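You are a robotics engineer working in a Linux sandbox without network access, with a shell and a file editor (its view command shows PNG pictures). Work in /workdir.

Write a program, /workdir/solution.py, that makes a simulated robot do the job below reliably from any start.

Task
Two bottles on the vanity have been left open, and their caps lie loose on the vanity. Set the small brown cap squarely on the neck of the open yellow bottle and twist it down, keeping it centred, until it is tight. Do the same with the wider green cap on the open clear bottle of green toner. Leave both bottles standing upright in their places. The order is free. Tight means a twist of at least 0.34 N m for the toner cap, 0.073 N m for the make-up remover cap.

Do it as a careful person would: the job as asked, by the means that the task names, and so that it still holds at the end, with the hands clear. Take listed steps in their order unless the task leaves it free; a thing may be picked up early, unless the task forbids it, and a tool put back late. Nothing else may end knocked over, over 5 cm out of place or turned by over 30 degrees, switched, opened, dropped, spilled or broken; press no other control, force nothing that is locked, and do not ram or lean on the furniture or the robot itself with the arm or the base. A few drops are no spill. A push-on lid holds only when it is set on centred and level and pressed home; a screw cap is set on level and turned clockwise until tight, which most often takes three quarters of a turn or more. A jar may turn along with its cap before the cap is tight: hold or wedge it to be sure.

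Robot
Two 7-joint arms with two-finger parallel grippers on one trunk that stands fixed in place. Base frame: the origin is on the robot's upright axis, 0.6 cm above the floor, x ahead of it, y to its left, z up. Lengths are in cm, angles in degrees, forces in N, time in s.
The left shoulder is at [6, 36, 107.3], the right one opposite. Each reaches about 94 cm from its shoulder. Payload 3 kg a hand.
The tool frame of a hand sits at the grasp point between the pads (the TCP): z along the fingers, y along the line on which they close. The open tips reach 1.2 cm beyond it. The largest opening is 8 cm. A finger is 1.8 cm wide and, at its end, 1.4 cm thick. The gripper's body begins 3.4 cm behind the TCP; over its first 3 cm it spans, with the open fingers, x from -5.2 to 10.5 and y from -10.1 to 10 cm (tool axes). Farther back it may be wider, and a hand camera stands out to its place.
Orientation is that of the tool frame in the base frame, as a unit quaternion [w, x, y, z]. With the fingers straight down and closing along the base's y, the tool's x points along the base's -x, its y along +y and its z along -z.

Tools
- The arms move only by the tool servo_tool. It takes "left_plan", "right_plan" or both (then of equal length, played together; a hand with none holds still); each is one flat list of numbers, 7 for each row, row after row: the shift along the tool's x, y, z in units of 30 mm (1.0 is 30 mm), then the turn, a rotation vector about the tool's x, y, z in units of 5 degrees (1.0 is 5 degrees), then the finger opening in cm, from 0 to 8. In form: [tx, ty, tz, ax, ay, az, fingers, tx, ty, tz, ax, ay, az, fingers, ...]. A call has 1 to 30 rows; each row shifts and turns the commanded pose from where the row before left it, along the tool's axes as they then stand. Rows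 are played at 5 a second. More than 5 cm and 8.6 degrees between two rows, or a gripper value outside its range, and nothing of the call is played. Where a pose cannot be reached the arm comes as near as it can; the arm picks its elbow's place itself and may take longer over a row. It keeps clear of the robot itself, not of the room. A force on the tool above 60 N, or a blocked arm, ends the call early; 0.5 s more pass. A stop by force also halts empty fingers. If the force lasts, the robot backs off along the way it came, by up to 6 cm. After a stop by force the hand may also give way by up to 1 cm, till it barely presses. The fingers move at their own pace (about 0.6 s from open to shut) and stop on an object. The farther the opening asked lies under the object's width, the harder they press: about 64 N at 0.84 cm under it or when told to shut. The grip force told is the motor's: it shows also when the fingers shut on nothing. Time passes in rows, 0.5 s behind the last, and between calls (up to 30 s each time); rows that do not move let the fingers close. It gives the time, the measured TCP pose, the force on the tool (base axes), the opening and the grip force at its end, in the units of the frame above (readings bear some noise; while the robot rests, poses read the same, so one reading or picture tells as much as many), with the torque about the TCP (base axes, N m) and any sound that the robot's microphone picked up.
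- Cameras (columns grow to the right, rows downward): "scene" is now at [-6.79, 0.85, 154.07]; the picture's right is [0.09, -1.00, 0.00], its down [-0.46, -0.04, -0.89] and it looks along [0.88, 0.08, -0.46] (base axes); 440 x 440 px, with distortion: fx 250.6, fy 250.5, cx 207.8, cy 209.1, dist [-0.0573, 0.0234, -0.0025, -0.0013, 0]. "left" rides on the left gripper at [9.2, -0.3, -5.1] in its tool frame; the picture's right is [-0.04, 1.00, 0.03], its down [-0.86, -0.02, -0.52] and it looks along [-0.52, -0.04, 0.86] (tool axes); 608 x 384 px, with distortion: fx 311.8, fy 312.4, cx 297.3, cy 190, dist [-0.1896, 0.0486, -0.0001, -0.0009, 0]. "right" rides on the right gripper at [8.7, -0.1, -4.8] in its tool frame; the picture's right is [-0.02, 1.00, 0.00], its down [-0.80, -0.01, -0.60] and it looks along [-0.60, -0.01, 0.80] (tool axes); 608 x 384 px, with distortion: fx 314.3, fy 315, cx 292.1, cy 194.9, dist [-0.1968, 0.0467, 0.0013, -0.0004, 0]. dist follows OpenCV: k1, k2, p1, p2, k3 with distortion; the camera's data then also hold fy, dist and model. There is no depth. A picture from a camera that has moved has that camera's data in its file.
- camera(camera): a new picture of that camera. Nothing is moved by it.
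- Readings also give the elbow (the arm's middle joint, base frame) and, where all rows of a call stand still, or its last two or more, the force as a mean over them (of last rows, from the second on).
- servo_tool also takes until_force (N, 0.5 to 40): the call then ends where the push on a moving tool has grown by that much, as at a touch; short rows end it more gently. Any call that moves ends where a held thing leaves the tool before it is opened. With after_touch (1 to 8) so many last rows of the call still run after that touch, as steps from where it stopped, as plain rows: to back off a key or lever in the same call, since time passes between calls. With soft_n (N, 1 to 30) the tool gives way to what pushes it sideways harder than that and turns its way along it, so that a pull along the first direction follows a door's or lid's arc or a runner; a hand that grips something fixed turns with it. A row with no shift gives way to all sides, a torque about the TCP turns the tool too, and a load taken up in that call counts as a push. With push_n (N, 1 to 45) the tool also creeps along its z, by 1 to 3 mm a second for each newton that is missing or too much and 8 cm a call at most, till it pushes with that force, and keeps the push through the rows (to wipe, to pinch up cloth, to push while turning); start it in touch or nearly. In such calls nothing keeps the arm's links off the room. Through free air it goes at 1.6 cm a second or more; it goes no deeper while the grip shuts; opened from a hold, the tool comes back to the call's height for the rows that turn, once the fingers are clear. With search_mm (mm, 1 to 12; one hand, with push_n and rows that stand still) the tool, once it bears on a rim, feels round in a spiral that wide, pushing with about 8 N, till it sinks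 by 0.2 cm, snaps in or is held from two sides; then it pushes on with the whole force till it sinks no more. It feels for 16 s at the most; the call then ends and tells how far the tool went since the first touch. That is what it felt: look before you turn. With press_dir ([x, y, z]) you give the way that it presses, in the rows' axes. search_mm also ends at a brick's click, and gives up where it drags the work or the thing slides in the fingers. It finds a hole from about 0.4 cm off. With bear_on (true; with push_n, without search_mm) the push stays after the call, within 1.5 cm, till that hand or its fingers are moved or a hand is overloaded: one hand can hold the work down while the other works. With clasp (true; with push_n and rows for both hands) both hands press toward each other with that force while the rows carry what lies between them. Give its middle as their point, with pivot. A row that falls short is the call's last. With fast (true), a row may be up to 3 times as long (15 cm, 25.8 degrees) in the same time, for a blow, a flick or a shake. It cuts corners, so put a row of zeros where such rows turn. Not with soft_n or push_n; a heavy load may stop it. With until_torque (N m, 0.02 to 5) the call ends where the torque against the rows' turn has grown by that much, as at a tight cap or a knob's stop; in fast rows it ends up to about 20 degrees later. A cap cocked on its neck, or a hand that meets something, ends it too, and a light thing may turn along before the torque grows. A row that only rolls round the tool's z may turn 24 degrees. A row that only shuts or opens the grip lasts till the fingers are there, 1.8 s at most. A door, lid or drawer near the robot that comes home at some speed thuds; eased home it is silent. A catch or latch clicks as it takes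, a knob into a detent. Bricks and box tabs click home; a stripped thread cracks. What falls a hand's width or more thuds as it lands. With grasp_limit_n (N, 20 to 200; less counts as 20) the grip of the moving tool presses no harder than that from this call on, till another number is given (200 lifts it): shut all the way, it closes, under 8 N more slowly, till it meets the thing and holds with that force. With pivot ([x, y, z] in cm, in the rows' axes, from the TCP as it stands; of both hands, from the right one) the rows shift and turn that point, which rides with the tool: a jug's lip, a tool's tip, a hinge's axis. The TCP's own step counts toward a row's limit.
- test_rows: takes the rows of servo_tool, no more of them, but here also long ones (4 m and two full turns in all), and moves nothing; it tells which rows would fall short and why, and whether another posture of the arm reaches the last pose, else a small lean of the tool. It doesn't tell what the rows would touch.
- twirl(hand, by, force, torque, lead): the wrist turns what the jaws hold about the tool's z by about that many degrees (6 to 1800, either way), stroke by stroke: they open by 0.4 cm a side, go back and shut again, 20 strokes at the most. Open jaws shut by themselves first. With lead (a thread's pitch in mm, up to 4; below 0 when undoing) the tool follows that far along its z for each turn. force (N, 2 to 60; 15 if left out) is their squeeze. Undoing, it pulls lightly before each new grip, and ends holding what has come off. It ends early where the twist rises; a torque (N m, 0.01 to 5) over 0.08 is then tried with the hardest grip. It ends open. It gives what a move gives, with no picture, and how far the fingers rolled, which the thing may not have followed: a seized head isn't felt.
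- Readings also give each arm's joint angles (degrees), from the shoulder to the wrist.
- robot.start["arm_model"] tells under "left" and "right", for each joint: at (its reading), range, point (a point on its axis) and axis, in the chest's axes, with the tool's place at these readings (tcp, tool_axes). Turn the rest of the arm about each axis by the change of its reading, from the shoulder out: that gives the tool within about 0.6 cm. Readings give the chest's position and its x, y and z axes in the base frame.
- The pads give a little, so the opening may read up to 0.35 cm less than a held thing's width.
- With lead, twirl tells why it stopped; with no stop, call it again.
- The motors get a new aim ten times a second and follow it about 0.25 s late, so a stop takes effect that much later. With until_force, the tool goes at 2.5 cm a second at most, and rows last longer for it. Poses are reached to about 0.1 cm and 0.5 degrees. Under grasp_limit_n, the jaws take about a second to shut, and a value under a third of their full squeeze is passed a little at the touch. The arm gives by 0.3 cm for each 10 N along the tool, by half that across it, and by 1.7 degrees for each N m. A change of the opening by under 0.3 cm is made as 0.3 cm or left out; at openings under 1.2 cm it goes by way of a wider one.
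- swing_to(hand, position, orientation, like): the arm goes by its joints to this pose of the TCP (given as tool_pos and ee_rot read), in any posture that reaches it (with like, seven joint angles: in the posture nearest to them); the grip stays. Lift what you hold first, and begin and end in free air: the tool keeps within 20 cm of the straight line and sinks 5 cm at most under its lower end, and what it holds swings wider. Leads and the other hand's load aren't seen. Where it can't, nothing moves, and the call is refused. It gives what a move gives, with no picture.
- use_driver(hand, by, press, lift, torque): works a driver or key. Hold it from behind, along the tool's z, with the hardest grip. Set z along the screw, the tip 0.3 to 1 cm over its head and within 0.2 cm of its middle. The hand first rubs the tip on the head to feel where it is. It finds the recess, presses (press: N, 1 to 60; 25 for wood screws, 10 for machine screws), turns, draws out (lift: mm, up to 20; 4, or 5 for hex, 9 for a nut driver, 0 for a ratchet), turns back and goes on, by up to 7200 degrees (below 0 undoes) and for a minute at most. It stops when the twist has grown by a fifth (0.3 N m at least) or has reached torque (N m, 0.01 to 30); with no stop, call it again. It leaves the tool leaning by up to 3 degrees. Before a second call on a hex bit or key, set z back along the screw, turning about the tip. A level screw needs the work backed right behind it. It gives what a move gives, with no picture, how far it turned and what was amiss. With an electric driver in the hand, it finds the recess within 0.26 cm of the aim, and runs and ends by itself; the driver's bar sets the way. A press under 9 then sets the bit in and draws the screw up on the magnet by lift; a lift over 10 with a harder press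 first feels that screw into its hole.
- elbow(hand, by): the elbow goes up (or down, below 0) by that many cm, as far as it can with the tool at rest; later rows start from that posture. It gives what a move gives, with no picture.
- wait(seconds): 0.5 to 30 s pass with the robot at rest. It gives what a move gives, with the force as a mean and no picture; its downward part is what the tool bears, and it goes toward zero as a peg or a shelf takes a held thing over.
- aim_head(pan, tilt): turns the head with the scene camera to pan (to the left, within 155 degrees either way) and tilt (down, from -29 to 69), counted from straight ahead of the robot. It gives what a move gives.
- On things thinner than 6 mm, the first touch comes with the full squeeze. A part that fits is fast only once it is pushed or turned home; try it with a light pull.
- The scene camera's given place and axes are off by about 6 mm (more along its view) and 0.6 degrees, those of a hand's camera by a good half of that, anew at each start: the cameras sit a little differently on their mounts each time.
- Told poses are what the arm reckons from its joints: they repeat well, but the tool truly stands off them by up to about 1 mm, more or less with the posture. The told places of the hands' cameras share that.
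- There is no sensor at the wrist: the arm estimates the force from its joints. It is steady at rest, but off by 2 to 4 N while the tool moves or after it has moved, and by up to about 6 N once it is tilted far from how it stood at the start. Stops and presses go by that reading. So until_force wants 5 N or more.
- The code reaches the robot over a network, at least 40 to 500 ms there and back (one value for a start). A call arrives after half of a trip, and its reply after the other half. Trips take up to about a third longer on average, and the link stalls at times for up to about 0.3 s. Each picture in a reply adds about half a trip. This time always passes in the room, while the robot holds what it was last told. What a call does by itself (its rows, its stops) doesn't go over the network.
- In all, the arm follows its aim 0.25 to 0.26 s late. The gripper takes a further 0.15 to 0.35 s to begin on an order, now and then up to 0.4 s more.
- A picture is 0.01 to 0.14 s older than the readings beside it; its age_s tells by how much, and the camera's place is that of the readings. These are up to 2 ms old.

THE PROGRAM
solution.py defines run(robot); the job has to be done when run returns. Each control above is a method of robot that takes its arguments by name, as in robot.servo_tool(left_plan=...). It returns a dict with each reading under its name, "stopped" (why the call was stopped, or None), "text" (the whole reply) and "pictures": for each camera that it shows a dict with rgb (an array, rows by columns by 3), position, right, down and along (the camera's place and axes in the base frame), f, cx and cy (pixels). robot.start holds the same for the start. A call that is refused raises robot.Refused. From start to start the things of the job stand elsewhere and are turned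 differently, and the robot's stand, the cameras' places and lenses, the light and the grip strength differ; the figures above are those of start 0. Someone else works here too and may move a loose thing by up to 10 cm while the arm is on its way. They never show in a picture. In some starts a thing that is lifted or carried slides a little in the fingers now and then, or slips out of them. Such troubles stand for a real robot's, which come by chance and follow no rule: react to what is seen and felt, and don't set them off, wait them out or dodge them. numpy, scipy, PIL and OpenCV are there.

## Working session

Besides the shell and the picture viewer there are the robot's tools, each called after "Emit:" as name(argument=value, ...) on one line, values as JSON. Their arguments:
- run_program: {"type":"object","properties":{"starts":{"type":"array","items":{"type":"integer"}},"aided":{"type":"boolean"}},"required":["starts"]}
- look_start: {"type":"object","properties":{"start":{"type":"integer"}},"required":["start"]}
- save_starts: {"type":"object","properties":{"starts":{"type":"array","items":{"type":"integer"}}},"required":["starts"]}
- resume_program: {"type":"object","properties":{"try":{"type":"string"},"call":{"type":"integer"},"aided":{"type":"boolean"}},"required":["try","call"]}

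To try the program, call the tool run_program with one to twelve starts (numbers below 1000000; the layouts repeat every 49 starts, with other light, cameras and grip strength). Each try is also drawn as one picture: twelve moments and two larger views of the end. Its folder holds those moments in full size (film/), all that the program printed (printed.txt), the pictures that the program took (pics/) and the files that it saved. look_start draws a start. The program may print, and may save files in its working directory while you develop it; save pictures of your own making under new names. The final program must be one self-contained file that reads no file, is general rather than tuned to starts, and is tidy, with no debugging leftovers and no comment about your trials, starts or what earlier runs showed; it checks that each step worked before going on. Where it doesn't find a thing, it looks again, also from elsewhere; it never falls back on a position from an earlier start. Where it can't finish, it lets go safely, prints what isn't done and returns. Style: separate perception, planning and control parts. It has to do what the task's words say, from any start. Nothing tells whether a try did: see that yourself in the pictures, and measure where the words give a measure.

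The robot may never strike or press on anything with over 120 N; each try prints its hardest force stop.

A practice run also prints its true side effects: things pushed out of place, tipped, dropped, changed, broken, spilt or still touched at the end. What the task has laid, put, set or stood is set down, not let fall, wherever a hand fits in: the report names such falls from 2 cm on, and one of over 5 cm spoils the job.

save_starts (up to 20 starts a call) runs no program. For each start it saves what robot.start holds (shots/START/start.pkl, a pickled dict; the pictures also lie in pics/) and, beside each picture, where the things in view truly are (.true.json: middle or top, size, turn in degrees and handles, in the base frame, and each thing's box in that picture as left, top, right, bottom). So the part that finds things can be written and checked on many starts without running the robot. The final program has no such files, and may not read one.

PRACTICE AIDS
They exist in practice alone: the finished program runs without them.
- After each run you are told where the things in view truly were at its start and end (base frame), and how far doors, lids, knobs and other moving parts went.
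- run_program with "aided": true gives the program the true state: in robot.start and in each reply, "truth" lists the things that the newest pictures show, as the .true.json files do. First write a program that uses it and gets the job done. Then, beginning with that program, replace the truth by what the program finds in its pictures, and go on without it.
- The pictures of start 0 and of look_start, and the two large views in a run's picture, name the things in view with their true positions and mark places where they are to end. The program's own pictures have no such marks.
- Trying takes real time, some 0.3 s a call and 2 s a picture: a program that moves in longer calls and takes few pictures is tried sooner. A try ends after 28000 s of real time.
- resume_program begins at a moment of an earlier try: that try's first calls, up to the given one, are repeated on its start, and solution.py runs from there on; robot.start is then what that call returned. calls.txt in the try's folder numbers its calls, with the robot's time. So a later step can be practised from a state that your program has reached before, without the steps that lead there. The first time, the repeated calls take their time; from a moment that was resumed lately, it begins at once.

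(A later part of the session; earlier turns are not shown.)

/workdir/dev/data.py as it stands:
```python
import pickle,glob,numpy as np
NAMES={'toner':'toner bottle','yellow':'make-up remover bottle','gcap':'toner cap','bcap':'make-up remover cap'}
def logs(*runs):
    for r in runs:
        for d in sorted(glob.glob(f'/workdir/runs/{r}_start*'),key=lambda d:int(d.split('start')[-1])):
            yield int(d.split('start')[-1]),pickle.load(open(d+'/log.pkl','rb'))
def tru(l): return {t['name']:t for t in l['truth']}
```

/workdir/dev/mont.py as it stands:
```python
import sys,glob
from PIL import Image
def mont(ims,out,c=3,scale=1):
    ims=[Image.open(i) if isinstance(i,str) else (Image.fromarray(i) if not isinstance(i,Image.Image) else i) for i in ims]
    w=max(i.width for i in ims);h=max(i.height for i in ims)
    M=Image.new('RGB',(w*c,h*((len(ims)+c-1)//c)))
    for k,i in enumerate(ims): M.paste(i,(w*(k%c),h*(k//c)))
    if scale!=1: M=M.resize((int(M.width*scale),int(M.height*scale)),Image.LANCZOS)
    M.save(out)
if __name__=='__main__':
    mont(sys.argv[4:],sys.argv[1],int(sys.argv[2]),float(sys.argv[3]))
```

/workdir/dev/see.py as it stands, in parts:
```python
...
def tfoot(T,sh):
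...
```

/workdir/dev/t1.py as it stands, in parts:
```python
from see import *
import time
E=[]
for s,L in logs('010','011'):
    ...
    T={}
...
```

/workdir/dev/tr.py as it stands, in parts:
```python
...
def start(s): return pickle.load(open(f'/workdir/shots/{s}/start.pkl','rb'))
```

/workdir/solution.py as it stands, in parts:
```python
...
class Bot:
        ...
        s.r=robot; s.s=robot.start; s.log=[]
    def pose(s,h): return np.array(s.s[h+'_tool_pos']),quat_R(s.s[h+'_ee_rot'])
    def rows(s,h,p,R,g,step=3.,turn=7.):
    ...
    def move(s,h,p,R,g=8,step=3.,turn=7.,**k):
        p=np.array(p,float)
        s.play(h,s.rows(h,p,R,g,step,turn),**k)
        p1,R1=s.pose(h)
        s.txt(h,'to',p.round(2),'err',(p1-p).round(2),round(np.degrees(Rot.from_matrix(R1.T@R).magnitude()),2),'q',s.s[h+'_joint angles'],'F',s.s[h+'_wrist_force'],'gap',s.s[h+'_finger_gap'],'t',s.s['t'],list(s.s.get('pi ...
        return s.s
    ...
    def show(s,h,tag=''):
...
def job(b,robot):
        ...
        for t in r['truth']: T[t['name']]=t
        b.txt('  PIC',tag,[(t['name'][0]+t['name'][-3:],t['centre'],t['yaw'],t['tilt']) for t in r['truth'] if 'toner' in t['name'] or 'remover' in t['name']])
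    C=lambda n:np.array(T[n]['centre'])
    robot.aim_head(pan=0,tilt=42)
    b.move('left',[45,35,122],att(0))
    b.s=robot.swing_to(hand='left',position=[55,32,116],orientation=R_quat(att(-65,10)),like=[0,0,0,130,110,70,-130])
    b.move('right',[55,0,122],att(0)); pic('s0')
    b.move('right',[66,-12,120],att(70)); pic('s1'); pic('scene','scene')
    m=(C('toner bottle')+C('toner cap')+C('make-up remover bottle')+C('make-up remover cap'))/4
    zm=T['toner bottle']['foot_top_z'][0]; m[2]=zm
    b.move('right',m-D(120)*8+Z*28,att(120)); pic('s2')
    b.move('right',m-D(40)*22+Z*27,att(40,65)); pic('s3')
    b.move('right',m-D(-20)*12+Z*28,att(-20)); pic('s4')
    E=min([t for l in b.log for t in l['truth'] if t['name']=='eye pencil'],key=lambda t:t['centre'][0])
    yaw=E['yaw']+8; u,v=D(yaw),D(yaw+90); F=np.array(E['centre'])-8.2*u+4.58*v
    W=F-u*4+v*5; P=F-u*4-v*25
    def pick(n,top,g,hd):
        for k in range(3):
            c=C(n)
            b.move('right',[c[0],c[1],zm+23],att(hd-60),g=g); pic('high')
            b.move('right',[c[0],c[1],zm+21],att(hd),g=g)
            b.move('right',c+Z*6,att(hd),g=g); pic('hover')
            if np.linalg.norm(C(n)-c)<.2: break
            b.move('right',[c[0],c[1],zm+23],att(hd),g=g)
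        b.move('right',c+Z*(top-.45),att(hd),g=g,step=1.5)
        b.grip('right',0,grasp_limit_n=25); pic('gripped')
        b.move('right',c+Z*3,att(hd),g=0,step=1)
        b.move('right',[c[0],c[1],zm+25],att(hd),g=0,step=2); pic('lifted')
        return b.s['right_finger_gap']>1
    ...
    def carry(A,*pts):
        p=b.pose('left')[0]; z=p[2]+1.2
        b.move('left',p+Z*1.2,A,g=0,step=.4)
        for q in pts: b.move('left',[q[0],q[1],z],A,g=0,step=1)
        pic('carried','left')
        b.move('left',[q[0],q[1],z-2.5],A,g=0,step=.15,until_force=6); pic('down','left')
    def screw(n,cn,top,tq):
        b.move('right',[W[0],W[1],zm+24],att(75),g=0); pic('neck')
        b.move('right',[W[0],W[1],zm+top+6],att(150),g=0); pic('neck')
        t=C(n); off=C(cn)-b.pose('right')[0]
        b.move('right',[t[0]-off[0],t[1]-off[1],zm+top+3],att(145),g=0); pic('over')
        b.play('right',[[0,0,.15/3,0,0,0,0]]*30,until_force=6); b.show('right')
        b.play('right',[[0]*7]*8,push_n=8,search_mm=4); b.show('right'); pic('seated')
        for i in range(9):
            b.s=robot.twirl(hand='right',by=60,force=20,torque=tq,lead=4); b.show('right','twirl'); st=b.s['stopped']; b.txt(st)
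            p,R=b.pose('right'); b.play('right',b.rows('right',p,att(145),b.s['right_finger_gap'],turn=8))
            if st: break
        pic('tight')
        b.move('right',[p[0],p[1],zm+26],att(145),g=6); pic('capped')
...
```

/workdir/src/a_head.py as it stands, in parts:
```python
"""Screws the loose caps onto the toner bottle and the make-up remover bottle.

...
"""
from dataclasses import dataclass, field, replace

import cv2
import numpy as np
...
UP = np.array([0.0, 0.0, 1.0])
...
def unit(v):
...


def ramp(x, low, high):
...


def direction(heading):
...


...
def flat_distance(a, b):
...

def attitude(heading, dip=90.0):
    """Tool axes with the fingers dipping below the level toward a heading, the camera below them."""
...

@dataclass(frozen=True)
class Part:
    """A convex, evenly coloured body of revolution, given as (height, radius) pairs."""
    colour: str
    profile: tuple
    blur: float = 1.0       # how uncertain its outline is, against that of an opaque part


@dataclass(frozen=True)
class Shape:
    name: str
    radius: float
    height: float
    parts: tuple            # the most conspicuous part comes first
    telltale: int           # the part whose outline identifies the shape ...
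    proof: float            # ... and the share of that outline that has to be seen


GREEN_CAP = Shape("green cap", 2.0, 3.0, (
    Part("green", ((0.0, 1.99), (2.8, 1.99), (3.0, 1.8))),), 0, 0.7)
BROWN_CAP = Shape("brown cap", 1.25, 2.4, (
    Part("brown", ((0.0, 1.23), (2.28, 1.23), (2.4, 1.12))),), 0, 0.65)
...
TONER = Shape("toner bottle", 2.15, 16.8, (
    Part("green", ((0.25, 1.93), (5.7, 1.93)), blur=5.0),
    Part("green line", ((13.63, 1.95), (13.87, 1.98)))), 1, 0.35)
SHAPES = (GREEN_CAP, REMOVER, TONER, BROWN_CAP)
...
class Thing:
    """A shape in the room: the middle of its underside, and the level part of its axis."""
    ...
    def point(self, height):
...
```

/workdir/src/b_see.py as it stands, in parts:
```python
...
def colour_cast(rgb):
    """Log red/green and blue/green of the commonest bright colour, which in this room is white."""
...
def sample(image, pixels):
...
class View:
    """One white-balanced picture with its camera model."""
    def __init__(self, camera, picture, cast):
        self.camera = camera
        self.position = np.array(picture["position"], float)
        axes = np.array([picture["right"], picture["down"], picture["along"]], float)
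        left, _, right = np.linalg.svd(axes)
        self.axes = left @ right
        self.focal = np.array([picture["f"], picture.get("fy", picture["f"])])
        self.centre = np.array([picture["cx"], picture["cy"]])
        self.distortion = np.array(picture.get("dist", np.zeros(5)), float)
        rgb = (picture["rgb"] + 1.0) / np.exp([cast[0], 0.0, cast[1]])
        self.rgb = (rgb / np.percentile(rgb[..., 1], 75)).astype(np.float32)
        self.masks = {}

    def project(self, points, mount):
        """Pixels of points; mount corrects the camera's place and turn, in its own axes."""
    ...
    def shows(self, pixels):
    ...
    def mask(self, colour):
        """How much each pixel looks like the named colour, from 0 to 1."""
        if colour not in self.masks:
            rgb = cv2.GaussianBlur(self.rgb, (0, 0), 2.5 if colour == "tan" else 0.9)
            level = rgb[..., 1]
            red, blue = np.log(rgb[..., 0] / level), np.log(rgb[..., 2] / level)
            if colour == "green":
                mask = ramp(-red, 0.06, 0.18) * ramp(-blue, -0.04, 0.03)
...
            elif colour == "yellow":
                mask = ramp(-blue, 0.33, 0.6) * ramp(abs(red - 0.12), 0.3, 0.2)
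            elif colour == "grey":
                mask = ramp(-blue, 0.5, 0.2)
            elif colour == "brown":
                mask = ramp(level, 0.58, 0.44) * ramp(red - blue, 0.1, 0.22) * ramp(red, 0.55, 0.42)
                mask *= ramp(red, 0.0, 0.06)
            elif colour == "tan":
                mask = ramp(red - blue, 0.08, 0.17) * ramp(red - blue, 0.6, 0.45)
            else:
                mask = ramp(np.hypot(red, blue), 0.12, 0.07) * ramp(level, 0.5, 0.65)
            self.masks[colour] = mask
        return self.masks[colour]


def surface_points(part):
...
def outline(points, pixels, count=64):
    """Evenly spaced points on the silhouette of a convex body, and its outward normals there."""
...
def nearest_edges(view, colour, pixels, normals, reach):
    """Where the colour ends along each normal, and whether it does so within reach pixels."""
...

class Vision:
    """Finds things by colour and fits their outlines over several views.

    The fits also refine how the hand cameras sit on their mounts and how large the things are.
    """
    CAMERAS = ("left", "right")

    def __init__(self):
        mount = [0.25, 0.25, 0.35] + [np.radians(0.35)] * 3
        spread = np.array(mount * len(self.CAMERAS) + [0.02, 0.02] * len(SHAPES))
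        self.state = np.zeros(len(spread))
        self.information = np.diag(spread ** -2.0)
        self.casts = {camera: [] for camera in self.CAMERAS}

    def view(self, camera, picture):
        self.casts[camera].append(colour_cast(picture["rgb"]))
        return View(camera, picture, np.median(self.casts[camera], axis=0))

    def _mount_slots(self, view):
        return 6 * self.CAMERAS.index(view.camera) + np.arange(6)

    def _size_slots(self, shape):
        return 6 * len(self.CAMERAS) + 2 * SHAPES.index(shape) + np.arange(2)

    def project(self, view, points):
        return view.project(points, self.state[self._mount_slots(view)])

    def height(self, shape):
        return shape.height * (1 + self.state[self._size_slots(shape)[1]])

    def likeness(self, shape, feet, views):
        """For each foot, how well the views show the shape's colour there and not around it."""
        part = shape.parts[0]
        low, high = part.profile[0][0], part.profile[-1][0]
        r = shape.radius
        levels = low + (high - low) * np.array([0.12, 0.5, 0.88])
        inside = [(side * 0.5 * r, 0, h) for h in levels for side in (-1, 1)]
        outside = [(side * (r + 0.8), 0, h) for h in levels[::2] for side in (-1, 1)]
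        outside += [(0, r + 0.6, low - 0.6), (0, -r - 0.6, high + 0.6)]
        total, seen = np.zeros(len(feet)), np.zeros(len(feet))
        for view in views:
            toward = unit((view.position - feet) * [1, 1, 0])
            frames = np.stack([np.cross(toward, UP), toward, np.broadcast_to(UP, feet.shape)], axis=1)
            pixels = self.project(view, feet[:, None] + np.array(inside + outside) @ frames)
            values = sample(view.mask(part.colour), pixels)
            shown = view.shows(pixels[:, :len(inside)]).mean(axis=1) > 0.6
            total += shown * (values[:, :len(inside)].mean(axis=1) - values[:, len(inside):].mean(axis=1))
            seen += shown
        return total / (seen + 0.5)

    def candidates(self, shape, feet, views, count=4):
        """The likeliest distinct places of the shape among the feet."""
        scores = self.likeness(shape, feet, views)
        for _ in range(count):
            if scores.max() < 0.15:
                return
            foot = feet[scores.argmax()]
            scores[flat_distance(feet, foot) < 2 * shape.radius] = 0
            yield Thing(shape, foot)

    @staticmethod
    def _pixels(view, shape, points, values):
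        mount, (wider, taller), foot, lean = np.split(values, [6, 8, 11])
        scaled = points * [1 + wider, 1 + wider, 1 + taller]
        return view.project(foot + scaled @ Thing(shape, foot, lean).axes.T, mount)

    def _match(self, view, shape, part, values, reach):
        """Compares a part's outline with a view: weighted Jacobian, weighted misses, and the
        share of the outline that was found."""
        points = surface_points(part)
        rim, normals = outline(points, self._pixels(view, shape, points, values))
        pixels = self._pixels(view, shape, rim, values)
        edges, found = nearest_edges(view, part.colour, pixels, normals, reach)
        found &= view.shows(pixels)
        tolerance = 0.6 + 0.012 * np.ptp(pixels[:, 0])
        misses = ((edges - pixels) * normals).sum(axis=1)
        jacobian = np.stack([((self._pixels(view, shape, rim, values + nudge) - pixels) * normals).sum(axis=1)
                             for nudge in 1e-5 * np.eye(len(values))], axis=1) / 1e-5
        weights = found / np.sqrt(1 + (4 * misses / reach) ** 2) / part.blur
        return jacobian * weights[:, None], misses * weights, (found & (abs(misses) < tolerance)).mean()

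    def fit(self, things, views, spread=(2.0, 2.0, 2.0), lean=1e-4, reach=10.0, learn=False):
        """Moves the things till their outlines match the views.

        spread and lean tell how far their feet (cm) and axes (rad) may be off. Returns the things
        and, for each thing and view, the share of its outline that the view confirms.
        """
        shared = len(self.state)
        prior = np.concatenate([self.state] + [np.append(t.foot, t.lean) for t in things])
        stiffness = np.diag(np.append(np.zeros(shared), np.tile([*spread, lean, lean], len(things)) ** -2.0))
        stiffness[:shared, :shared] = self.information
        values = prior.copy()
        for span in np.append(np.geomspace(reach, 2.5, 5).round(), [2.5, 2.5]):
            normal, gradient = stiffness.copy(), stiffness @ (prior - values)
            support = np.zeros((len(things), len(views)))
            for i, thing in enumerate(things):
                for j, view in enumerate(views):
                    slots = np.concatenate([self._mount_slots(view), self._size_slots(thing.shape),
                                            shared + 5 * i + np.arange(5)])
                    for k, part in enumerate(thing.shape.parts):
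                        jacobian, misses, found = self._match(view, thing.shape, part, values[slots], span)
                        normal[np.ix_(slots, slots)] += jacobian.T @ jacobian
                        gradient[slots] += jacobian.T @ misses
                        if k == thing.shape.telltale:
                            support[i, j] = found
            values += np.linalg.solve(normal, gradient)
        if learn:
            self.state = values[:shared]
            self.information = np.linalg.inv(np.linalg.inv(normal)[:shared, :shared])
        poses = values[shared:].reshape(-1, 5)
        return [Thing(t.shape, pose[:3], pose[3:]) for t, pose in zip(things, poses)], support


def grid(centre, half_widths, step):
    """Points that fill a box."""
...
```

```bash
cd /workdir/dev; python3 - <<'EOF'
s=open('../src/b_see.py').read()
s=s.replace('''            elif colour == "yellow":''','''            elif colour == "green line":
                darker = cv2.morphologyEx(level, cv2.MORPH_BLACKHAT, np.ones((7, 7)))
                mask = np.maximum(self.mask("green"), ramp(darker, 0.04, 0.2) * ramp(-red, 0.0, 0.05))
            elif colour == "yellow":''')
open('../src/b_see.py','w').write(s)
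s=open('../src/a_head.py').read()
s=s.replace('Part("green", ((13.63','Part("green line", ((13.63')
open('../src/a_head.py','w').write(s)
EOF
python3 t1.py | cut -d'|' -f3,5 | tr '\n' ' '
cat > t4.py <<'EOF'
from see import *
from mont import mont
ims=[]
for s,L in logs('010','011'):
    if s not in(2,6,10,17,22): continue
    T={}
    for l in L[:6]: T.update(tru(l))
    V=Vision(); views=[V.view('right',l['pic']) for l in L[:6] if l['tag'] in('s0','s1','s4')]
    P=grid([70,0,tfoot(T,TONER)[2]],[30,40,0],.25); sh=(241,321)
    px=[V.project(v,P) for v in views]; w=[v.shows(p) for v,p in zip(views,px)]
    rgb=sum(np.stack([sample(v.rgb[...,i],p) for i in range(3)],-1)*k[:,None] for v,p,k in zip(views,px,w))/(sum(w)[:,None]+1e-6)
    ims.append(np.clip(rgb*200,0,255).astype(np.uint8).reshape(*sh,3)[::-1,::-1])
    for c in('tan','white'):
        m=sum(sample(v.mask(c),p)*k for v,p,k in zip(views,px,w))/(sum(w)+1e-6)
        ims.append((m*255).astype(np.uint8).reshape(sh)[::-1,::-1])
mont([np.ascontiguousarray(ims[3*i+j]) for j in range(3) for i in range(5)],'a.png',5)
EOF
python3 t4.py
```

```text
 toner  [1] 0.91 0.05 | 0.15  toner  [1] 0.67 0.03 | 0.18  toner  [0] 0.74 0.01 | 0.16  toner  [0] 0.94 0.02 | 0.22  toner  [1] 0.71 0.23 | 0.08  toner  [1] 0.66 0.11 | 0.2  toner  [1] 0.95 0.02 | 0.1  toner  [0] 0.98 0.06 | 0.24  toner  [1] 0.86 0.06 | 0.16  toner  [1] 0.67 0.04 | 0.18  toner  [0] 0.70 0.02 | 0.2  toner  [1] 0.89 0.06 | 0.12  toner  [0] 0.74 0.06 | 0.13  toner  [0] 0.77 0.03 | 0.06  toner  [1] 0.94 0.03 | 0.14  toner  [1] 0.93 0.06 | 0.2  toner  [1] 0.56 0.03 | 0.14  toner  [0] 0.90 0.00 | 0.08  toner  [0] 0.71 0.17 | 0.16 [[-0.01 -0.03  0.05]  [ 0.03 -0.    0.02]  [ 0.   -0.   -0.01]  [ 0.02 -0.05 -0.01]] [[0.07 0.05 0.08]  [0.08 0.08 0.11]  [0.06 0.06 0.1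 ]  [0.07 0.07 0.09]] 
```

View /workdir/dev/a.png

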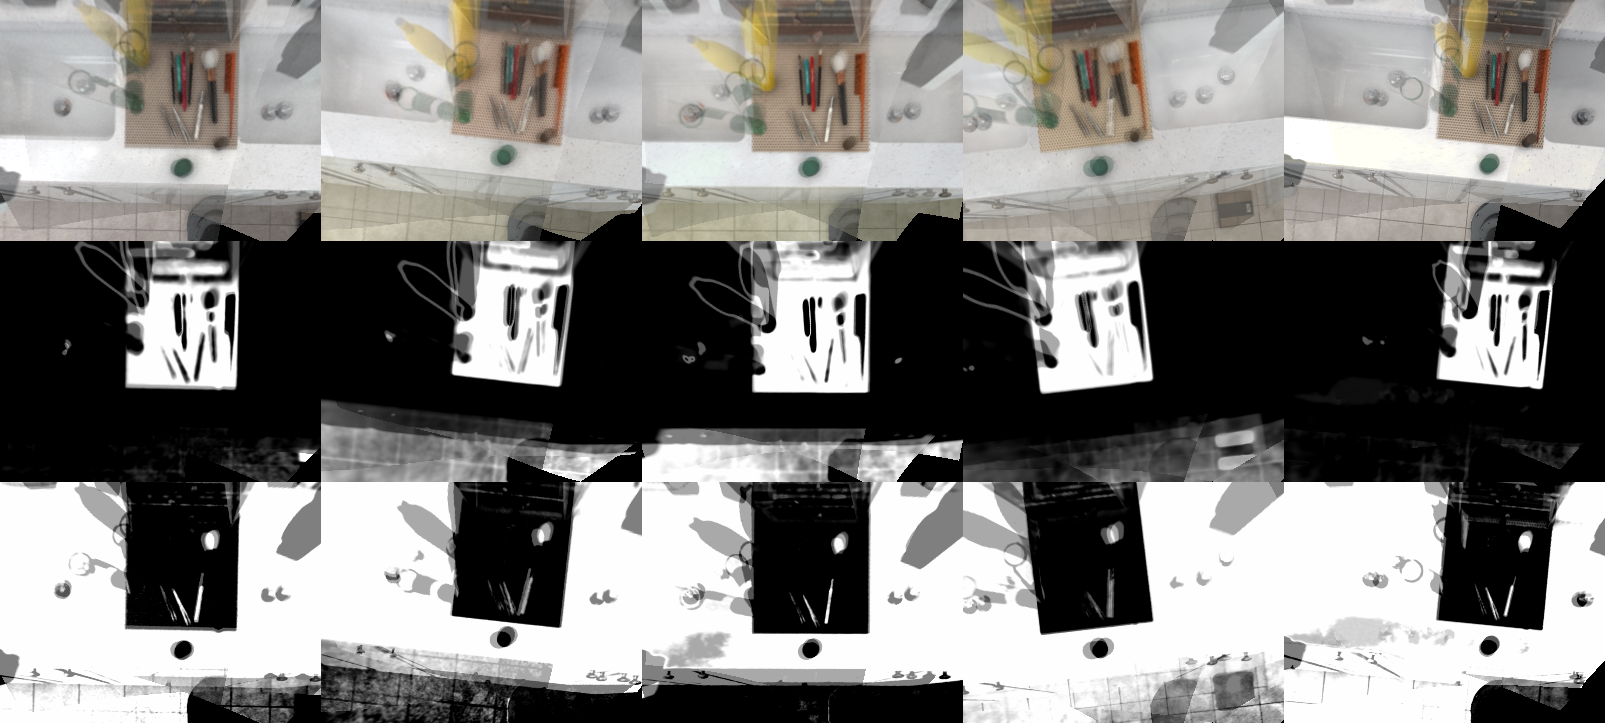

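```bash
cd /workdir; df -h . | tail -1; du -sh runs; ls runs/011_start14/pics | head -8; ls runs/011_start14/pics | wc -l; head -8 runs/011_start14/calls.txt | cut -c1-200; python3 - <<'EOF'
import pickle,numpy as np,glob
from PIL import Image
L=pickle.load(open('/workdir/runs/011_start14/log.pkl','rb'))
for f in sorted(glob.glob('/workdir/runs/011_start14/pics/*right*.png'))[:3]:
    a=np.array(Image.open(f).convert('RGB')); print(f,np.abs(a.astype(int)-L[0]['pic']['rgb']).max())
EOF
grep -h "twirl\|^ right" runs/011_start{17,22,23,26,28,30}/trace.txt | cut -c1-150 | awk 'NR<=28'
```

```text
/dev/vda        252G  2.1G   80G   3% /
574M	runs
000_left.json
000_left.png
000_right.json
000_right.png
000_scene.json
000_scene.png
006_right.json
006_right.png
96
1 1.2 s aim_head
2 2.5 s servo_tool
3 6.3 s swing_to
4 8.1 s servo_tool
5 8.2 s camera
6 11.2 s servo_tool
7 11.4 s camera
8 11.7 s camera
/workdir/runs/011_start14/pics/000_right.png 229
/workdir/runs/011_start14/pics/006_right.png 0
/workdir/runs/011_start14/pics/008_right.png 207
 right [ 58.55  11.43 104.67] hd 145.0 F [-1.1, -0.3, 1.7] T [-0.12, -0.33, 0.16] gap 3.84 20.4 t 73.7 {}
 right [ 58.68  11.34 102.35] hd 144.9 F [0.2, 0.9, 1.5] T [-0.03, -0.24, 0.11] gap 3.84 20.1 t 80.3 {'the right tool went since the first touch': [0.
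twirl right [ 58.68  11.34 102.28] hd 84.8 F [-0.7, -1.4, 0.1] T [0.13, -0.1, 0.15] gap 5.86 0.1 t 87.2 {'fingers rolled': 60.0, 'strokes': 1}
twirl right [ 58.66  11.3  102.23] hd 85.1 F [0.2, 0.6, -0.4] T [0.03, -0.04, 0.1] gap 6.01 0.1 t 97.0 {'fingers rolled': 60.0, 'strokes': 1}
twirl right [ 58.62  11.37 102.18] hd 85.2 F [0.2, -0.1, 0.5] T [0.07, 0.01, 0.19] gap 6.01 0.0 t 107.0 {'fingers rolled': 60.0, 'strokes': 1}
twirl right [ 58.66  11.38 102.07] hd 84.6 F [-1.9, -0.9, -0.5] T [0.16, -0.41, 0.14] gap 5.86 0.0 t 117.0 {'fingers rolled': 60.0, 'strokes': 1}
twirl right [ 58.64  11.35 102.03] hd 139.0 F [-0.2, -0.9, 0.3] T [0.09, -0.18, 0.04] gap 5.98 0.0 t 133.9 {'fingers rolled': 32.0, 'strokes': 2}
 right [ 58.65  11.41 101.4 ] hd 145.6 F [-0.8, -1.0, 1.4] T [0.16, -0.08, 0.18] gap 2.44 20.6 t 219.3 {}
 right [ 58.72  11.67 101.36] hd 145.0 F [-4.1, -3.0, 10.3] T [-0.03, 0.01, 0.02] gap 2.44 20.4 t 236.8 {'the right tool went since the first touch': 
twirl right [ 58.75  11.6  100.79] hd 85.1 F [-0.4, -0.4, 0.7] T [0.02, -0.11, 0.02] gap 3.82 0.1 t 243.7 {'fingers rolled': 60.0, 'strokes': 1}
twirl right [ 58.61  11.38 100.76] hd 85.1 F [-0.7, 0.0, 0.7] T [0.18, -0.26, 0.14] gap 3.86 0.1 t 253.2 {'fingers rolled': 60.0, 'strokes': 1}
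twirl right [ 58.64  11.44 100.7 ] hd 84.8 F [-1.2, -0.7, 0.6] T [-0.05, -0.17, 0.07] gap 3.91 0.0 t 262.6 {'fingers rolled': 60.0, 'strokes': 1}
twirl right [ 58.67  11.47 100.65] hd 84.8 F [-0.8, -0.6, 1.3] T [-0.16, -0.32, 0.09] gap 3.86 0.1 t 272.1 {'fingers rolled': 60.0, 'strokes': 1}
twirl right [ 58.72  11.39 100.65] hd 134.8 F [-0.3, 0.1, 0.7] T [0.05, -0.15, -0.07] gap 3.86 0.1 t 288.5 {'fingers rolled': 32.0, 'strokes': 2}
 right [ 60.56  -5.99 102.36] hd 145.2 F [-0.7, -0.5, 0.1] T [-0.02, -0.22, 0.11] gap 3.89 22.0 t 69.7 {}
 right [ 60.78  -5.81 102.36] hd 144.4 F [-8.5, -2.8, 6.4] T [-0.21, 0.28, 0.18] gap 3.89 21.7 t 86.9 {'the right tool went since the first touch': [0
twirl right [ 61.01  -5.83 101.97] hd 84.1 F [-0.3, 0.1, -1.2] T [-0.12, -0.23, 0.03] gap 6.01 0.0 t 93.2 {'fingers rolled': 60.0, 'strokes': 1}
twirl right [ 60.6   -6.22 102.  ] hd 85.4 F [-1.3, 1.6, -1.4] T [-0.2, -0.09, 0.11] gap 6.05 0.0 t 103.1 {'fingers rolled': 60.0, 'strokes': 1}
twirl right [ 60.6   -6.13 101.93] hd 84.6 F [-1.3, 0.6, -1.5] T [-0.05, -0.27, 0.15] gap 6.05 0.1 t 112.8 {'fingers rolled': 60.0, 'strokes': 1}
twirl right [ 60.49  -6.05 101.85] hd 85.3 F [-0.8, -0.2, -0.6] T [-0.14, -0.11, 0.15] gap 6.05 0.0 t 122.8 {'fingers rolled': 60.0, 'strokes': 1}
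twirl right [ 60.55  -6.1  101.86] hd 108.2 F [0.0, -0.2, -0.2] T [-0.07, -0.05, 0.06] gap 6.05 0.1 t 140.3 {'fingers rolled': 21.0, 'strokes': 2}
 right [ 60.6   -6.04 101.42] hd 145.4 F [-1.2, 0.1, 0.0] T [-0.12, -0.19, 0.12] gap 2.45 25.5 t 213.7 {}
 right [ 60.67  -5.85 101.33] hd 143.2 F [-3.0, -6.4, 7.4] T [-0.32, -0.01, -0.02] gap 2.45 25.4 t 231.0 {'the right tool went since the first touch':
twirl right [ 60.6   -5.49 100.82] hd 83.4 F [-0.4, -0.3, -0.6] T [0.08, -0.26, 0.03] gap 3.82 0.1 t 237.3 {'fingers rolled': 60.0, 'strokes': 1}
twirl right [ 60.5   -5.75 100.82] hd 85.1 F [-0.7, 0.0, -1.9] T [0.02, -0.06, -0.02] gap 3.89 0.1 t 246.6 {'fingers rolled': 60.0, 'strokes': 1}
twirl right [ 60.46  -5.83 100.71] hd 84.8 F [-0.5, 0.1, -0.2] T [0.07, -0.07, 0.07] gap 3.85 0.2 t 255.8 {'fingers rolled': 60.0, 'strokes': 1}
twirl right [ 60.54  -5.87 100.69] hd 85.4 F [-0.9, 0.8, -0.8] T [-0.02, -0.21, 0.21] gap 3.89 0.1 t 265.4 {'fingers rolled': 60.0, 'strokes': 1}
twirl right [ 60.53  -5.94 100.69] hd 139.3 F [-0.9, 0.3, -1.5] T [-0.09, -0.16, 0.08] gap 3.89 0.1 t 282.9 {'fingers rolled': 47.0, 'strokes': 2}
```

```bash
cd /workdir/src; python3 - <<'EOF'
s=open('a_head.py').read()
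i=s.index('GREEN_CAP = Shape'); j=s.index('@dataclass(frozen=True)\nclass Thing')
s=s[:i]+'''YELLOW_BODY = Part("yellow", ((0.0, 2.03), (0.3, 2.17), (10.0, 2.17), (10.8, 2.14), (12.1, 1.9), (13.5, 1.18)))
YELLOW_NECK = Part("yellow", ((13.6, 0.82), (14.45, 0.82), (15.15, 0.66)))
YELLOW_MOUTH = Part("grey", ((15.2, 0.61),))
TONER_LIQUID = Part("green", ((0.25, 1.93), (5.7, 1.93)), blur=5.0)
TONER_RING = Part("green line", ((13.63, 1.95), (13.87, 1.98)))
TONER_RING_AND_CAP = Part("green line", ((13.63, 1.95), (17.0, 1.99), (17.2, 1.8)))

GREEN_CAP = Shape("green cap", 2.0, 3.0, (Part("green", ((0.0, 1.99), (2.8, 1.99), (3.0, 1.8))),), 0, 0.72)
BROWN_CAP = Shape("brown cap", 1.25, 2.4, (Part("brown", ((0.0, 1.23), (2.28, 1.23), (2.4, 1.12))),), 0, 0.62)
REMOVER = Shape("yellow bottle", 2.2, 15.2, (YELLOW_BODY, YELLOW_NECK, YELLOW_MOUTH), 0, 0.5)
TONER = Shape("toner bottle", 2.15, 16.8, (TONER_LIQUID, TONER_RING), 1, 0.4)
CAPPED_REMOVER = replace(REMOVER, height=16.4, parts=(YELLOW_BODY,))
CAPPED_TONER = replace(TONER, height=17.3, parts=(TONER_LIQUID, TONER_RING_AND_CAP))
SHAPES = (GREEN_CAP, REMOVER, TONER, BROWN_CAP)


@dataclass(frozen=True)
class Task:
    bottle: Shape
    cap: Shape
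    capped: Shape
    waist: float            # height at which the bottle is gripped, just under its shoulder
    seat: float             # how far the cap sinks over the mouth before the thread bears it
    torque: float           # N m; well over what counts as tight, since the reading is coarse


TASKS = (Task(TONER, GREEN_CAP, CAPPED_TONER, waist=11.4, seat=2.3, torque=0.55),
         Task(REMOVER, BROWN_CAP, CAPPED_REMOVER, waist=10.0, seat=1.0, torque=0.25))


'''+s[j:]
s+='''@dataclass(frozen=True)
class Bench:
    """The vanity's frame: from the middle of the mat's front edge inward, to the left and up."""
    origin: np.ndarray
    yaw: float

    @property
    def axes(self):
        return np.array([direction(self.yaw), direction(self.yaw + 90), UP])

    def to_base(self, points):
        return self.origin + np.asarray(points, float) @ self.axes

    def from_base(self, points):
        return (points - self.origin) @ self.axes.T


'''
s=s.replace('''@dataclass(frozen=True)
class Part:''','''def grid(low, high, step):
    """Points that fill a box, indexed along its three sides."""
    ticks = [np.linspace(a, b, int(round((b - a) / step)) + 1) for a, b in zip(low, high)]
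    return np.stack(np.meshgrid(*ticks, indexing="ij"), axis=-1)


@dataclass(frozen=True)
class Part:''')
open('a_head.py','w').write(s)

s=open('b_see.py').read()
i=s.index('class Vision:')
s=s[:i]+'''class Vision:
    """Finds things by colour and fits their outlines over several views.

    The fits also refine how the hand cameras sit on their mounts and how large the things are.
    """
    CAMERAS = ("left", "right")
    NAMES = tuple(shape.name for shape in SHAPES)
    MAT_HALF_WIDTH = 14.0

    def __init__(self):
        mount = [0.25, 0.25, 0.35] + [np.radians(0.35)] * 3
        spread = np.array(mount * len(self.CAMERAS) + [0.02, 0.02] * len(self.NAMES))
        self.state = np.zeros(len(spread))
        self.information = np.diag(spread ** -2.0)
        self.casts = {camera: [] for camera in self.CAMERAS}

    def view(self, camera, picture):
        self.casts[camera].append(colour_cast(picture["rgb"]))
        return View(camera, picture, np.median(self.casts[camera], axis=0))

    def project(self, view, points):
        return view.project(points, self.state[self._mount_slots(view)])

    def top(self, thing):
        """The middle of a cap's top, or of a bottle's mouth."""
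        return thing.point(thing.shape.height * (1 + self.state[self._size_slots(thing.shape)[1]]))

    def find(self, shape, views, feet, witnesses):
        """Searches a grid of feet for the shape, which so many views must show. Else None."""
        spread = (1.0, 1.0, 0.15 + np.ptp(feet[..., 2]))
        best, best_support = None, shape.proof
        for candidate in self._candidates(shape, feet.reshape(-1, 3), views):
            (thing,), (support,) = self._fit([candidate], views, spread)
            if np.sort(support)[-witnesses:].mean() > best_support:
                best, best_support = thing, np.sort(support)[-witnesses:].mean()
        return best

    def measure(self, guess, views, spread, lean=0.0, learn=True):
        """The exact pose of a thing expected at guess, or None if no view shows it there.

        spread and lean tell how far its foot and its axis may be off.
        """
        (thing,), (support,) = self._fit([guess], views, spread, lean)
        if support.max() < 0.8 * guess.shape.proof:
            return None
        witnesses = [view for view, share in zip(views, support) if share > 0.5 * guess.shape.proof]
        return self._fit([guess], witnesses, spread, lean, begin=[thing], learn=learn)[0][0]

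    def calibrate(self, things, views):
        """Fits things that have been found, and the camera's mount, all at once."""
        return self._fit(things, views, (1.0, 1.0, 1.0), learn=True)[0]

    def find_bench(self, views, centre):
        """The front edge of the tan mat, on the level of centre and within 30 cm of it. Else None."""
        patch = grid([-3, -17, 0], [8, 17, 0], 0.5)[:, :, 0]
        on_mat = (patch[..., 0] > 0) & (abs(patch[..., 1]) < self.MAT_HALF_WIDTH)
        pattern = np.where(on_mat, 1 / on_mat.sum(), -1 / (~on_mat).sum()).astype(np.float32)
        area = grid([-30, -45, 0], [20, 45, 0], 0.5)[:, :, 0]
        best, best_score = None, 0.55
        for yaw in range(-20, 21):
            frame = Bench(centre, yaw)
            tan = self._cover("tan", frame.to_base(area), views).mean(axis=0).filled(0)
            scores = cv2.matchTemplate(tan.astype(np.float32), pattern, cv2.TM_CCORR)
            if scores.max() > best_score:
                corner = area[np.unravel_index(scores.argmax(), scores.shape)]
                best, best_score = Bench(frame.to_base(corner - patch[0, 0]), yaw), scores.max()
        return best

    def find_clutter(self, views, bench, things):
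        """Points of the mat and the front strip on which something other than the things lies."""
        area = grid([-7, -32, 0], [20, 20, 0], 0.5).reshape(-1, 3)
        points = bench.to_base(area)
        inward = np.minimum(area[:, 0], self.MAT_HALF_WIDTH - abs(area[:, 1]))
        tan, white = (self._cover(colour, points, views).max(axis=0).filled(1) for colour in ("tan", "white"))
        covered = ((inward > 1) & (tan < 0.6)) | ((area[:, 0] < -1) & (white < 0.4))
        for thing in things:
            covered &= flat_distance(points, thing.foot) > thing.shape.radius + 1
        return points[covered]

    def stripe(self, bottle, view):
        """The bottle's colour up the side that faces the camera, millimetre by millimetre."""
        toward = view.position - bottle.foot
        facing = np.degrees(np.arctan2(toward[1], toward[0]))
        around = np.array([direction(facing + angle) for angle in range(-45, 46, 5)]) * bottle.shape.radius
        points = bottle.foot + around + np.arange(3.5, 9.5, 0.1)[:, None, None] * UP
        return sample(view.mask(bottle.shape.parts[0].colour), self.project(view, points)).mean(axis=1)

    @staticmethod
    def slide(before, after):
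        """How far down a bottle has slid between two of its stripes."""
        misfits = [abs(after[:len(after) - n] - before[n:]).mean() + 0.002 * n for n in range(30)]
        return 0.1 * np.argmin(misfits)

    def _mount_slots(self, view):
        return 6 * self.CAMERAS.index(view.camera) + np.arange(6)

    def _size_slots(self, shape):
        return 6 * len(self.CAMERAS) + 2 * self.NAMES.index(shape.name) + np.arange(2)

    def _cover(self, colour, points, views):
        """A colour's mask at the points, view by view; masked where a view doesn't show them."""
        pixels = [self.project(view, points) for view in views]
        return np.ma.array([sample(view.mask(colour), at) for view, at in zip(views, pixels)],
                           mask=[~view.shows(at) for view, at in zip(views, pixels)])

    def _candidates(self, shape, feet, views, count=5):
        """The distinct feet at which the views best show the shape's colour, and none around it."""
        part, r = shape.parts[0], shape.radius
        low, high = part.profile[0][0], part.profile[-1][0]
        levels = low + (high - low) * np.array([0.12, 0.5, 0.88])
        inside = [(side * 0.5 * r, 0, h) for h in levels for side in (-1, 1)]
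        outside = [(side * (r + 0.8), 0, h) for h in levels[::2] for side in (-1, 1)]
        outside += [(0, r + 0.6, low - 0.6), (0, -r - 0.6, high + 0.6)]
        total, seen = np.zeros(len(feet)), np.zeros(len(feet))
        for view in views:
            toward = unit((view.position - feet) * [1, 1, 0])
            frames = np.stack([np.cross(toward, UP), toward, np.broadcast_to(UP, feet.shape)], axis=1)
            pixels = self.project(view, feet[:, None] + np.array(inside + outside) @ frames)
            within, around = np.split(sample(view.mask(part.colour), pixels), [len(inside)], axis=1)
            shown = view.shows(pixels[:, :len(inside)]).mean(axis=1) > 0.6
            total += shown * (within.mean(axis=1) - around.mean(axis=1))
            seen += shown
        scores = total / (seen + 0.5)
        for _ in range(count):
            if scores.max() < 0.15:
                return
            foot = feet[scores.argmax()]
            scores[np.linalg.norm(feet - foot, axis=1) < 2 * r] = 0
            yield Thing(shape, foot)

    @staticmethod
    def _pixels(view, shape, points, values):
        mount, (wider, taller), foot, lean = np.split(values, [6, 8, 11])
        scaled = points * [1 + wider, 1 + wider, 1 + taller]
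        return view.project(foot + scaled @ Thing(shape, foot, lean).axes.T, mount)

    def _match(self, view, shape, part, values, reach):
        """Compares a part's outline with the edges within reach (cm) of it.

        Returns the weighted Jacobian, the weighted misses and the share of the outline that fits.
        """
        points = surface_points(part)
        pixels = self._pixels(view, shape, points, values)
        if view.shows(pixels).mean() < 0.2:
            return np.zeros((0, len(values))), np.zeros(0), 0.0
        scale = view.focal[0] / np.linalg.norm(values[8:11] + points.mean(axis=0) - view.position)
        span = max(2.5, round(reach * scale))
        rim, normals = outline(points, pixels)
        pixels = self._pixels(view, shape, rim, values)
        edges, found = nearest_edges(view, part.colour, pixels, normals, span)
        found &= view.shows(pixels)
        misses = ((edges - pixels) * normals).sum(axis=1)
        jacobian = np.stack([((self._pixels(view, shape, rim, values + nudge) - pixels) * normals).sum(axis=1)
                             for nudge in 1e-5 * np.eye(len(values))], axis=1) / 1e-5
        weights = found / np.sqrt(1 + (4 * misses / span) ** 2) / part.blur / (0.7 + 0.04 * scale)
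        fitting = found & (abs(misses) < 0.5 + 0.06 * scale)
        return jacobian * weights[:, None], misses * weights, fitting.mean()

    def _fit(self, things, views, spread, lean=0.0, begin=None, learn=False):
        """Moves the things till their outlines match the views, by robust least squares.

        Returns them and, for each thing and view, the share of its outline that the view confirms.
        """
        def stacked(poses):
            return np.concatenate([self.state] + [np.append(t.foot, t.lean) for t in poses])

        shared = len(self.state)
        prior, values = stacked(things), stacked(begin or things)
        freedom = np.tile([*spread] + [np.radians(lean) + 1e-4] * 2, len(things))
        stiffness = np.diag(np.append(np.zeros(shared), freedom ** -2.0))
        stiffness[:shared, :shared] = self.information
        support = np.zeros((len(things), len(views)))
        for reach in (0.2, 0.12, 0.12) if begin else (1.1, 0.8, 0.5, 0.3, 0.2, 0.12, 0.12):
            normal, gradient = stiffness.copy(), stiffness @ (prior - values)
            for (i, thing), (j, view) in product(enumerate(things), enumerate(views)):
                slots = np.concatenate([self._mount_slots(view), self._size_slots(thing.shape),
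                                        shared + 5 * i + np.arange(5)])
                for k, part in enumerate(thing.shape.parts):
                    jacobian, misses, share = self._match(view, thing.shape, part, values[slots], reach)
                    normal[np.ix_(slots, slots)] += jacobian.T @ jacobian
                    gradient[slots] += jacobian.T @ misses
                    if k == thing.shape.telltale:
                        support[i, j] = share
            values += np.linalg.solve(normal, gradient)
        if learn:
            self.state = values[:shared]
            self.information = np.linalg.inv(np.linalg.inv(normal)[:shared, :shared])
        poses = values[shared:].reshape(-1, 5)
        return [Thing(t.shape, pose[:3], pose[3:]) for t, pose in zip(things, poses)], support


'''
open('b_see.py','w').write(s)
s=open('a_head.py').read().replace("from dataclasses import dataclass, field, replace\n","from dataclasses import dataclass, field, replace\nfrom itertools import product\n")
open('a_head.py','w').write(s)
EOF
cat > c_plan.py <<'EOF'
# ======================================================================================
# Planning
# ======================================================================================

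RIGHT_SHOULDER = np.array([6.0, -36.0, 107.3])
RIGHT_REACH = 74.5          # from the shoulder to a point 21 cm behind the TCP
STRIP = -4.0                # middle of the bare strip before the mat, in the bench's frame
LIFT = 2.6                  # bottles are carried low, but over the things that lie flat
STAND_OFF = 7.0             # from here the left hand looks at a bottle and goes straight in
OVER_BOTTLES = 25.0         # height over the counter at which the right hand clears all
LEFT_OVER_BOTTLES = 30.0    # the same for the left hand, whose camera hangs under it
BOTTLE_OPENING = 5.5
CAP_PLAY = 1.6              # by this much the fingers open wider than a cap
TWIST_HEADING = 145.0       # strokes from here keep the right fingers beside the left hand
STROKE = 60.0

# Where the right hand looks from: (position, heading, dip), first in the base frame, then the bench's.
FIRST_LOOKS = (((55, 0, 122), 0, 90), ((60, -14, 122), 60, 90), ((50, 6, 121), -20, 80),
               ((48, -12, 124), 20, 80), ((58, -25, 124), 45, 80))
SURVEY_LOOKS = (((-5, 6, 28), -20, 90), ((-10, -11, 28), 40, 65), ((6, -11, 28), 100, 85))
SEARCH_LOOKS = (((-1, -6, 27), 60, 90), ((0, -2, 27), 0, 90), *SURVEY_LOOKS,
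                ((0, -18, 27), 20, 90), ((2, -2, 27), 140, 90), ((-3, 8, 27), 50, 80))
RIGHT_REST = ((-6, -36, 30), 70, 70)


@dataclass(frozen=True)
class Pose:
    position: np.ndarray
    axes: np.ndarray

    def shifted(self, offset):
        return Pose(self.position + offset, self.axes)

    def at_height(self, z):
        return Pose(at_height(self.position, z), self.axes)

    def backed_off(self, distance):
        """Level, against the way that the fingers point."""
        return self.shifted(-distance * unit(self.axes[:, 2] * [1, 1, 0]))


def look_pose(bench, place, heading, dip):
    return Pose(bench.to_base(place), attitude(heading, dip))


def hand_boxes(opening):
    """Low and high corners of boxes round the tips, fingers, body, camera and wrist, in tool axes."""
    tip, knuckle = opening / 2 + 1.4, opening / 2 + 3.0
    return np.array([[[-0.9, -tip, -1.2], [0.9, tip, 1.2]],
                     [[-1.2, -knuckle, -3.4], [1.2, knuckle, -1.2]],
                     [[-3.2, -10.1, -11.0], [3.2, 10.1, -3.4]],
                     [[-5.2, -2.3, -9.0], [12.0, 2.3, -3.4]],
                     [[-6.0, -6.0, -26.0], [6.0, 6.0, -11.0]]])


def clearance(pose, opening, balls):
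    """The least distance between a hand and balls, given as rows of centre and radius."""
    local = ((balls[:, :3] - pose.position) @ pose.axes)[:, None]
    low, high = hand_boxes(opening).transpose(1, 0, 2)
    distances = np.linalg.norm(local - np.clip(local, low, high), axis=-1).min(axis=1)
    return (distances - balls[:, 3]).min(initial=np.inf)


def as_balls(points, radius):
    return np.column_stack([points, np.full(len(points), radius)])


def thing_balls(things):
    balls = [np.zeros((0, 4))]
    for thing in things:
        r = thing.shape.radius
        heights = np.linspace(0.4 * r, thing.shape.height - 0.6 * r, 12)
        balls.append(as_balls(thing.point(heights[:, None]), r))
    return np.concatenate(balls)


def hand_balls(pose, opening):
    local = np.concatenate([grid(low, high, 1.5).reshape(-1, 3) for low, high in hand_boxes(opening)])
    return as_balls(pose.position + local @ pose.axes.T, 1.0)


def right_reaches(pose):
    return np.linalg.norm(pose.position - 21.0 * pose.axes[:, 2] - RIGHT_SHOULDER) < RIGHT_REACH


def plan_cap_grip(cap, top, balls, clutter):
    """A grip from above that clears the balls and, if it can, the clutter too. Else None."""
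    opening = 2 * cap.shape.radius + CAP_PLAY
    low_balls = as_balls(clutter + 0.7 * UP, 0.3)
    best, best_merit = None, -np.inf
    for dip, heading in product((90, 75), range(-20, 151, 10)):
        grip = Pose(top - 0.75 * UP, attitude(heading, dip))
        room = min(clearance(grip.shifted(rise * UP), opening, balls) for rise in range(0, 21, 2))
        merit = (min(room, 3.0) + 2 * min(clearance(grip, opening, low_balls), 1.0)
                 - 0.003 * abs(heading - 60) - 0.3 * (90 - dip))
        if room > 0.5 and right_reaches(grip) and merit > best_merit:
            best, best_merit = grip, merit
    return best


def plan_bottle_grip(bench, foot, waist, camera_reach, swerve=0.0):
    """The left hand's grip from the side, dipped just enough for its camera to clear the counter.

    At the back of the mat it comes more from the front, to keep a finger off what stands behind.
    """
    heading = np.interp(bench.from_base(foot)[0], [11, 16], [-65, -55]) + swerve
    dips = np.radians(np.arange(10, 40, 0.5))
    drops = camera_reach * np.cos(dips) - 6.6 * np.sin(dips)
    dip = np.degrees(dips[np.argmax(drops < waist - 0.8)])
    return Pose(foot + waist * UP, attitude(np.clip(heading, -90, -50), dip))


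def plan_spot(bench, lefts, things, clutter, room):
    """The first of the spots along the strip that is bare and has room, else the roomiest."""
    def merit(spot):
        bare = flat_distance(clutter, spot).min(initial=np.inf) > 2.8
        return bare, min([room] + [flat_distance(thing.foot, spot) for thing in things])

    return max((bench.to_base([STRIP, left, 0]) for left in lefts), key=merit)


def plan_work_spot(bench, things, clutter):
    """Where a bottle is capped: as near its own place as the right hand comfortably reaches."""
    lefts = [left for left in range(5, -16, -1)
             if flat_distance(bench.to_base([STRIP, left, 0]), RIGHT_SHOULDER) < RIGHT_REACH - 2]
    return plan_spot(bench, lefts or [-15], things, clutter, room=9.0)


def plan_route(bench, start, goal, stride=5.0):
    """Short stages from start to goal: straight in or out over the mat, sideways only on the strip."""
    corners = [start, goal]
    (front, _, _), (back, lane, _) = sorted(bench.from_base(np.array(corners)).tolist())
    if back - front > 4:
        corners.insert(1, bench.to_base([front + 2, lane, 0]))
    stages = []
    for a, b in zip(corners, corners[1:]):
        stages.extend(np.linspace(a, b, int(flat_distance(a, b) // stride) + 2)[1:])
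    return stages


def in_the_way(thing, route):
    """Whether a bottle carried along the route, or the camera trailing it, passes over the thing."""
    track = np.concatenate([route, np.array(route) - 6.5 * direction(-65)])
    return flat_distance(track, thing.foot).min() < thing.shape.radius + 3.6


def level_cap_pose(hand_pose, cap, foot, heading):
    """The pose at which a cap that the hand holds as it does now stands level on foot."""
    offset, axis = (cap.foot - hand_pose.position) @ hand_pose.axes, cap.axes[:, 2] @ hand_pose.axes
    upright = attitude(heading)
    axes = Rotation.align_vectors([UP], [upright @ axis])[0].as_matrix() @ upright
    return Pose(foot - axes @ offset, axes)


EOF
cat > d_ctl.py <<'EOF'
# ======================================================================================
# Control
# ======================================================================================

ATTEMPTS = 4


class Trouble(Exception):
    """A step did not work."""


class Hand:
    """One arm with its gripper and camera."""

    def __init__(self, robot, side, vision):
        self.robot, self.side, self.vision = robot, side, vision
        self.reading = robot.start
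        self.opening = 8.0

    @property
    def pose(self):
        w, x, y, z = self.reading[f"{self.side}_ee_rot"]
        return Pose(np.array(self.reading[f"{self.side}_tool_pos"]), Rotation.from_quat([x, y, z, w]).as_matrix())

    @property
    def gap(self):
        return self.reading[f"{self.side}_finger_gap"]

    def holds(self, shape):
        return self.opening == 0 and -0.45 < self.gap - 2 * shape.radius < 0.25

    def look(self):
        self.reading = self.robot.wait(seconds=0.5)
        return self.vision.view(self.side, self.robot.camera(camera=self.side)["pictures"][self.side])

    def play(self, rows, **options):
        """Plays rows of shift and turn, in the tool's axes. Returns why it stopped early, or None."""
        plan = np.column_stack([np.array(rows) / [3, 3, 3, 5, 5, 5], np.full(len(rows), self.opening)])
        for chunk in np.array_split(plan, -(-len(plan) // 30)):
            self.reading = self.robot.servo_tool(**{f"{self.side}_plan": chunk.ravel().tolist()}, **options)
            if self.reading["stopped"]:
                break
        return self.reading["stopped"]

    def move(self, goal, step=2.5, **options):
        """Goes straight toward a pose, step cm a row. Returns why it stopped early, or None."""
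        now = self.pose
        shift = goal.position - now.position
        turn = Rotation.from_matrix(now.axes.T @ goal.axes).as_rotvec(degrees=True)
        count = int(max(np.linalg.norm(shift) / step, np.linalg.norm(turn) / 7.0)) + 1
        stages = now.axes @ Rotation.from_rotvec(np.outer(np.arange(count) / count, turn), degrees=True).as_matrix()
        return self.play([np.append(shift @ axes, turn) / count for axes in stages], **options)

    def go(self, goal, step=2.5, within=1.5, **options):
        """A move that has to arrive."""
        stopped = self.move(goal, step, **options)
        if stopped or np.linalg.norm(self.pose.position - goal.position) > within:
            raise Trouble(f"the {self.side} hand did not arrive ({stopped or 'out of reach'})")

    def settle(self, goal):
        """Goes to a pose and trims what is left of the error."""
        for _ in range(4):
            self.go(goal, step=0.7)
            self.reading = self.robot.wait(seconds=0.5)
            if flat_distance(self.pose.position, goal.position) < 0.035:
                break

    def rise(self, z):
        if self.pose.position[2] < z - 0.5:
            self.move(self.pose.at_height(z), step=1.5)

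    def travel(self, goal, z):
        """Goes up to the height z, across and down to the goal."""
        self.rise(z)
        self.go(goal.at_height(max(z, goal.position[2])), within=5.0)
        if goal.position[2] < z:
            self.go(goal, step=1.5)

    def swing(self, goal, like):
        x, y, z, w = Rotation.from_matrix(goal.axes).as_quat().tolist()
        self.reading = self.robot.swing_to(hand=self.side, position=goal.position.tolist(),
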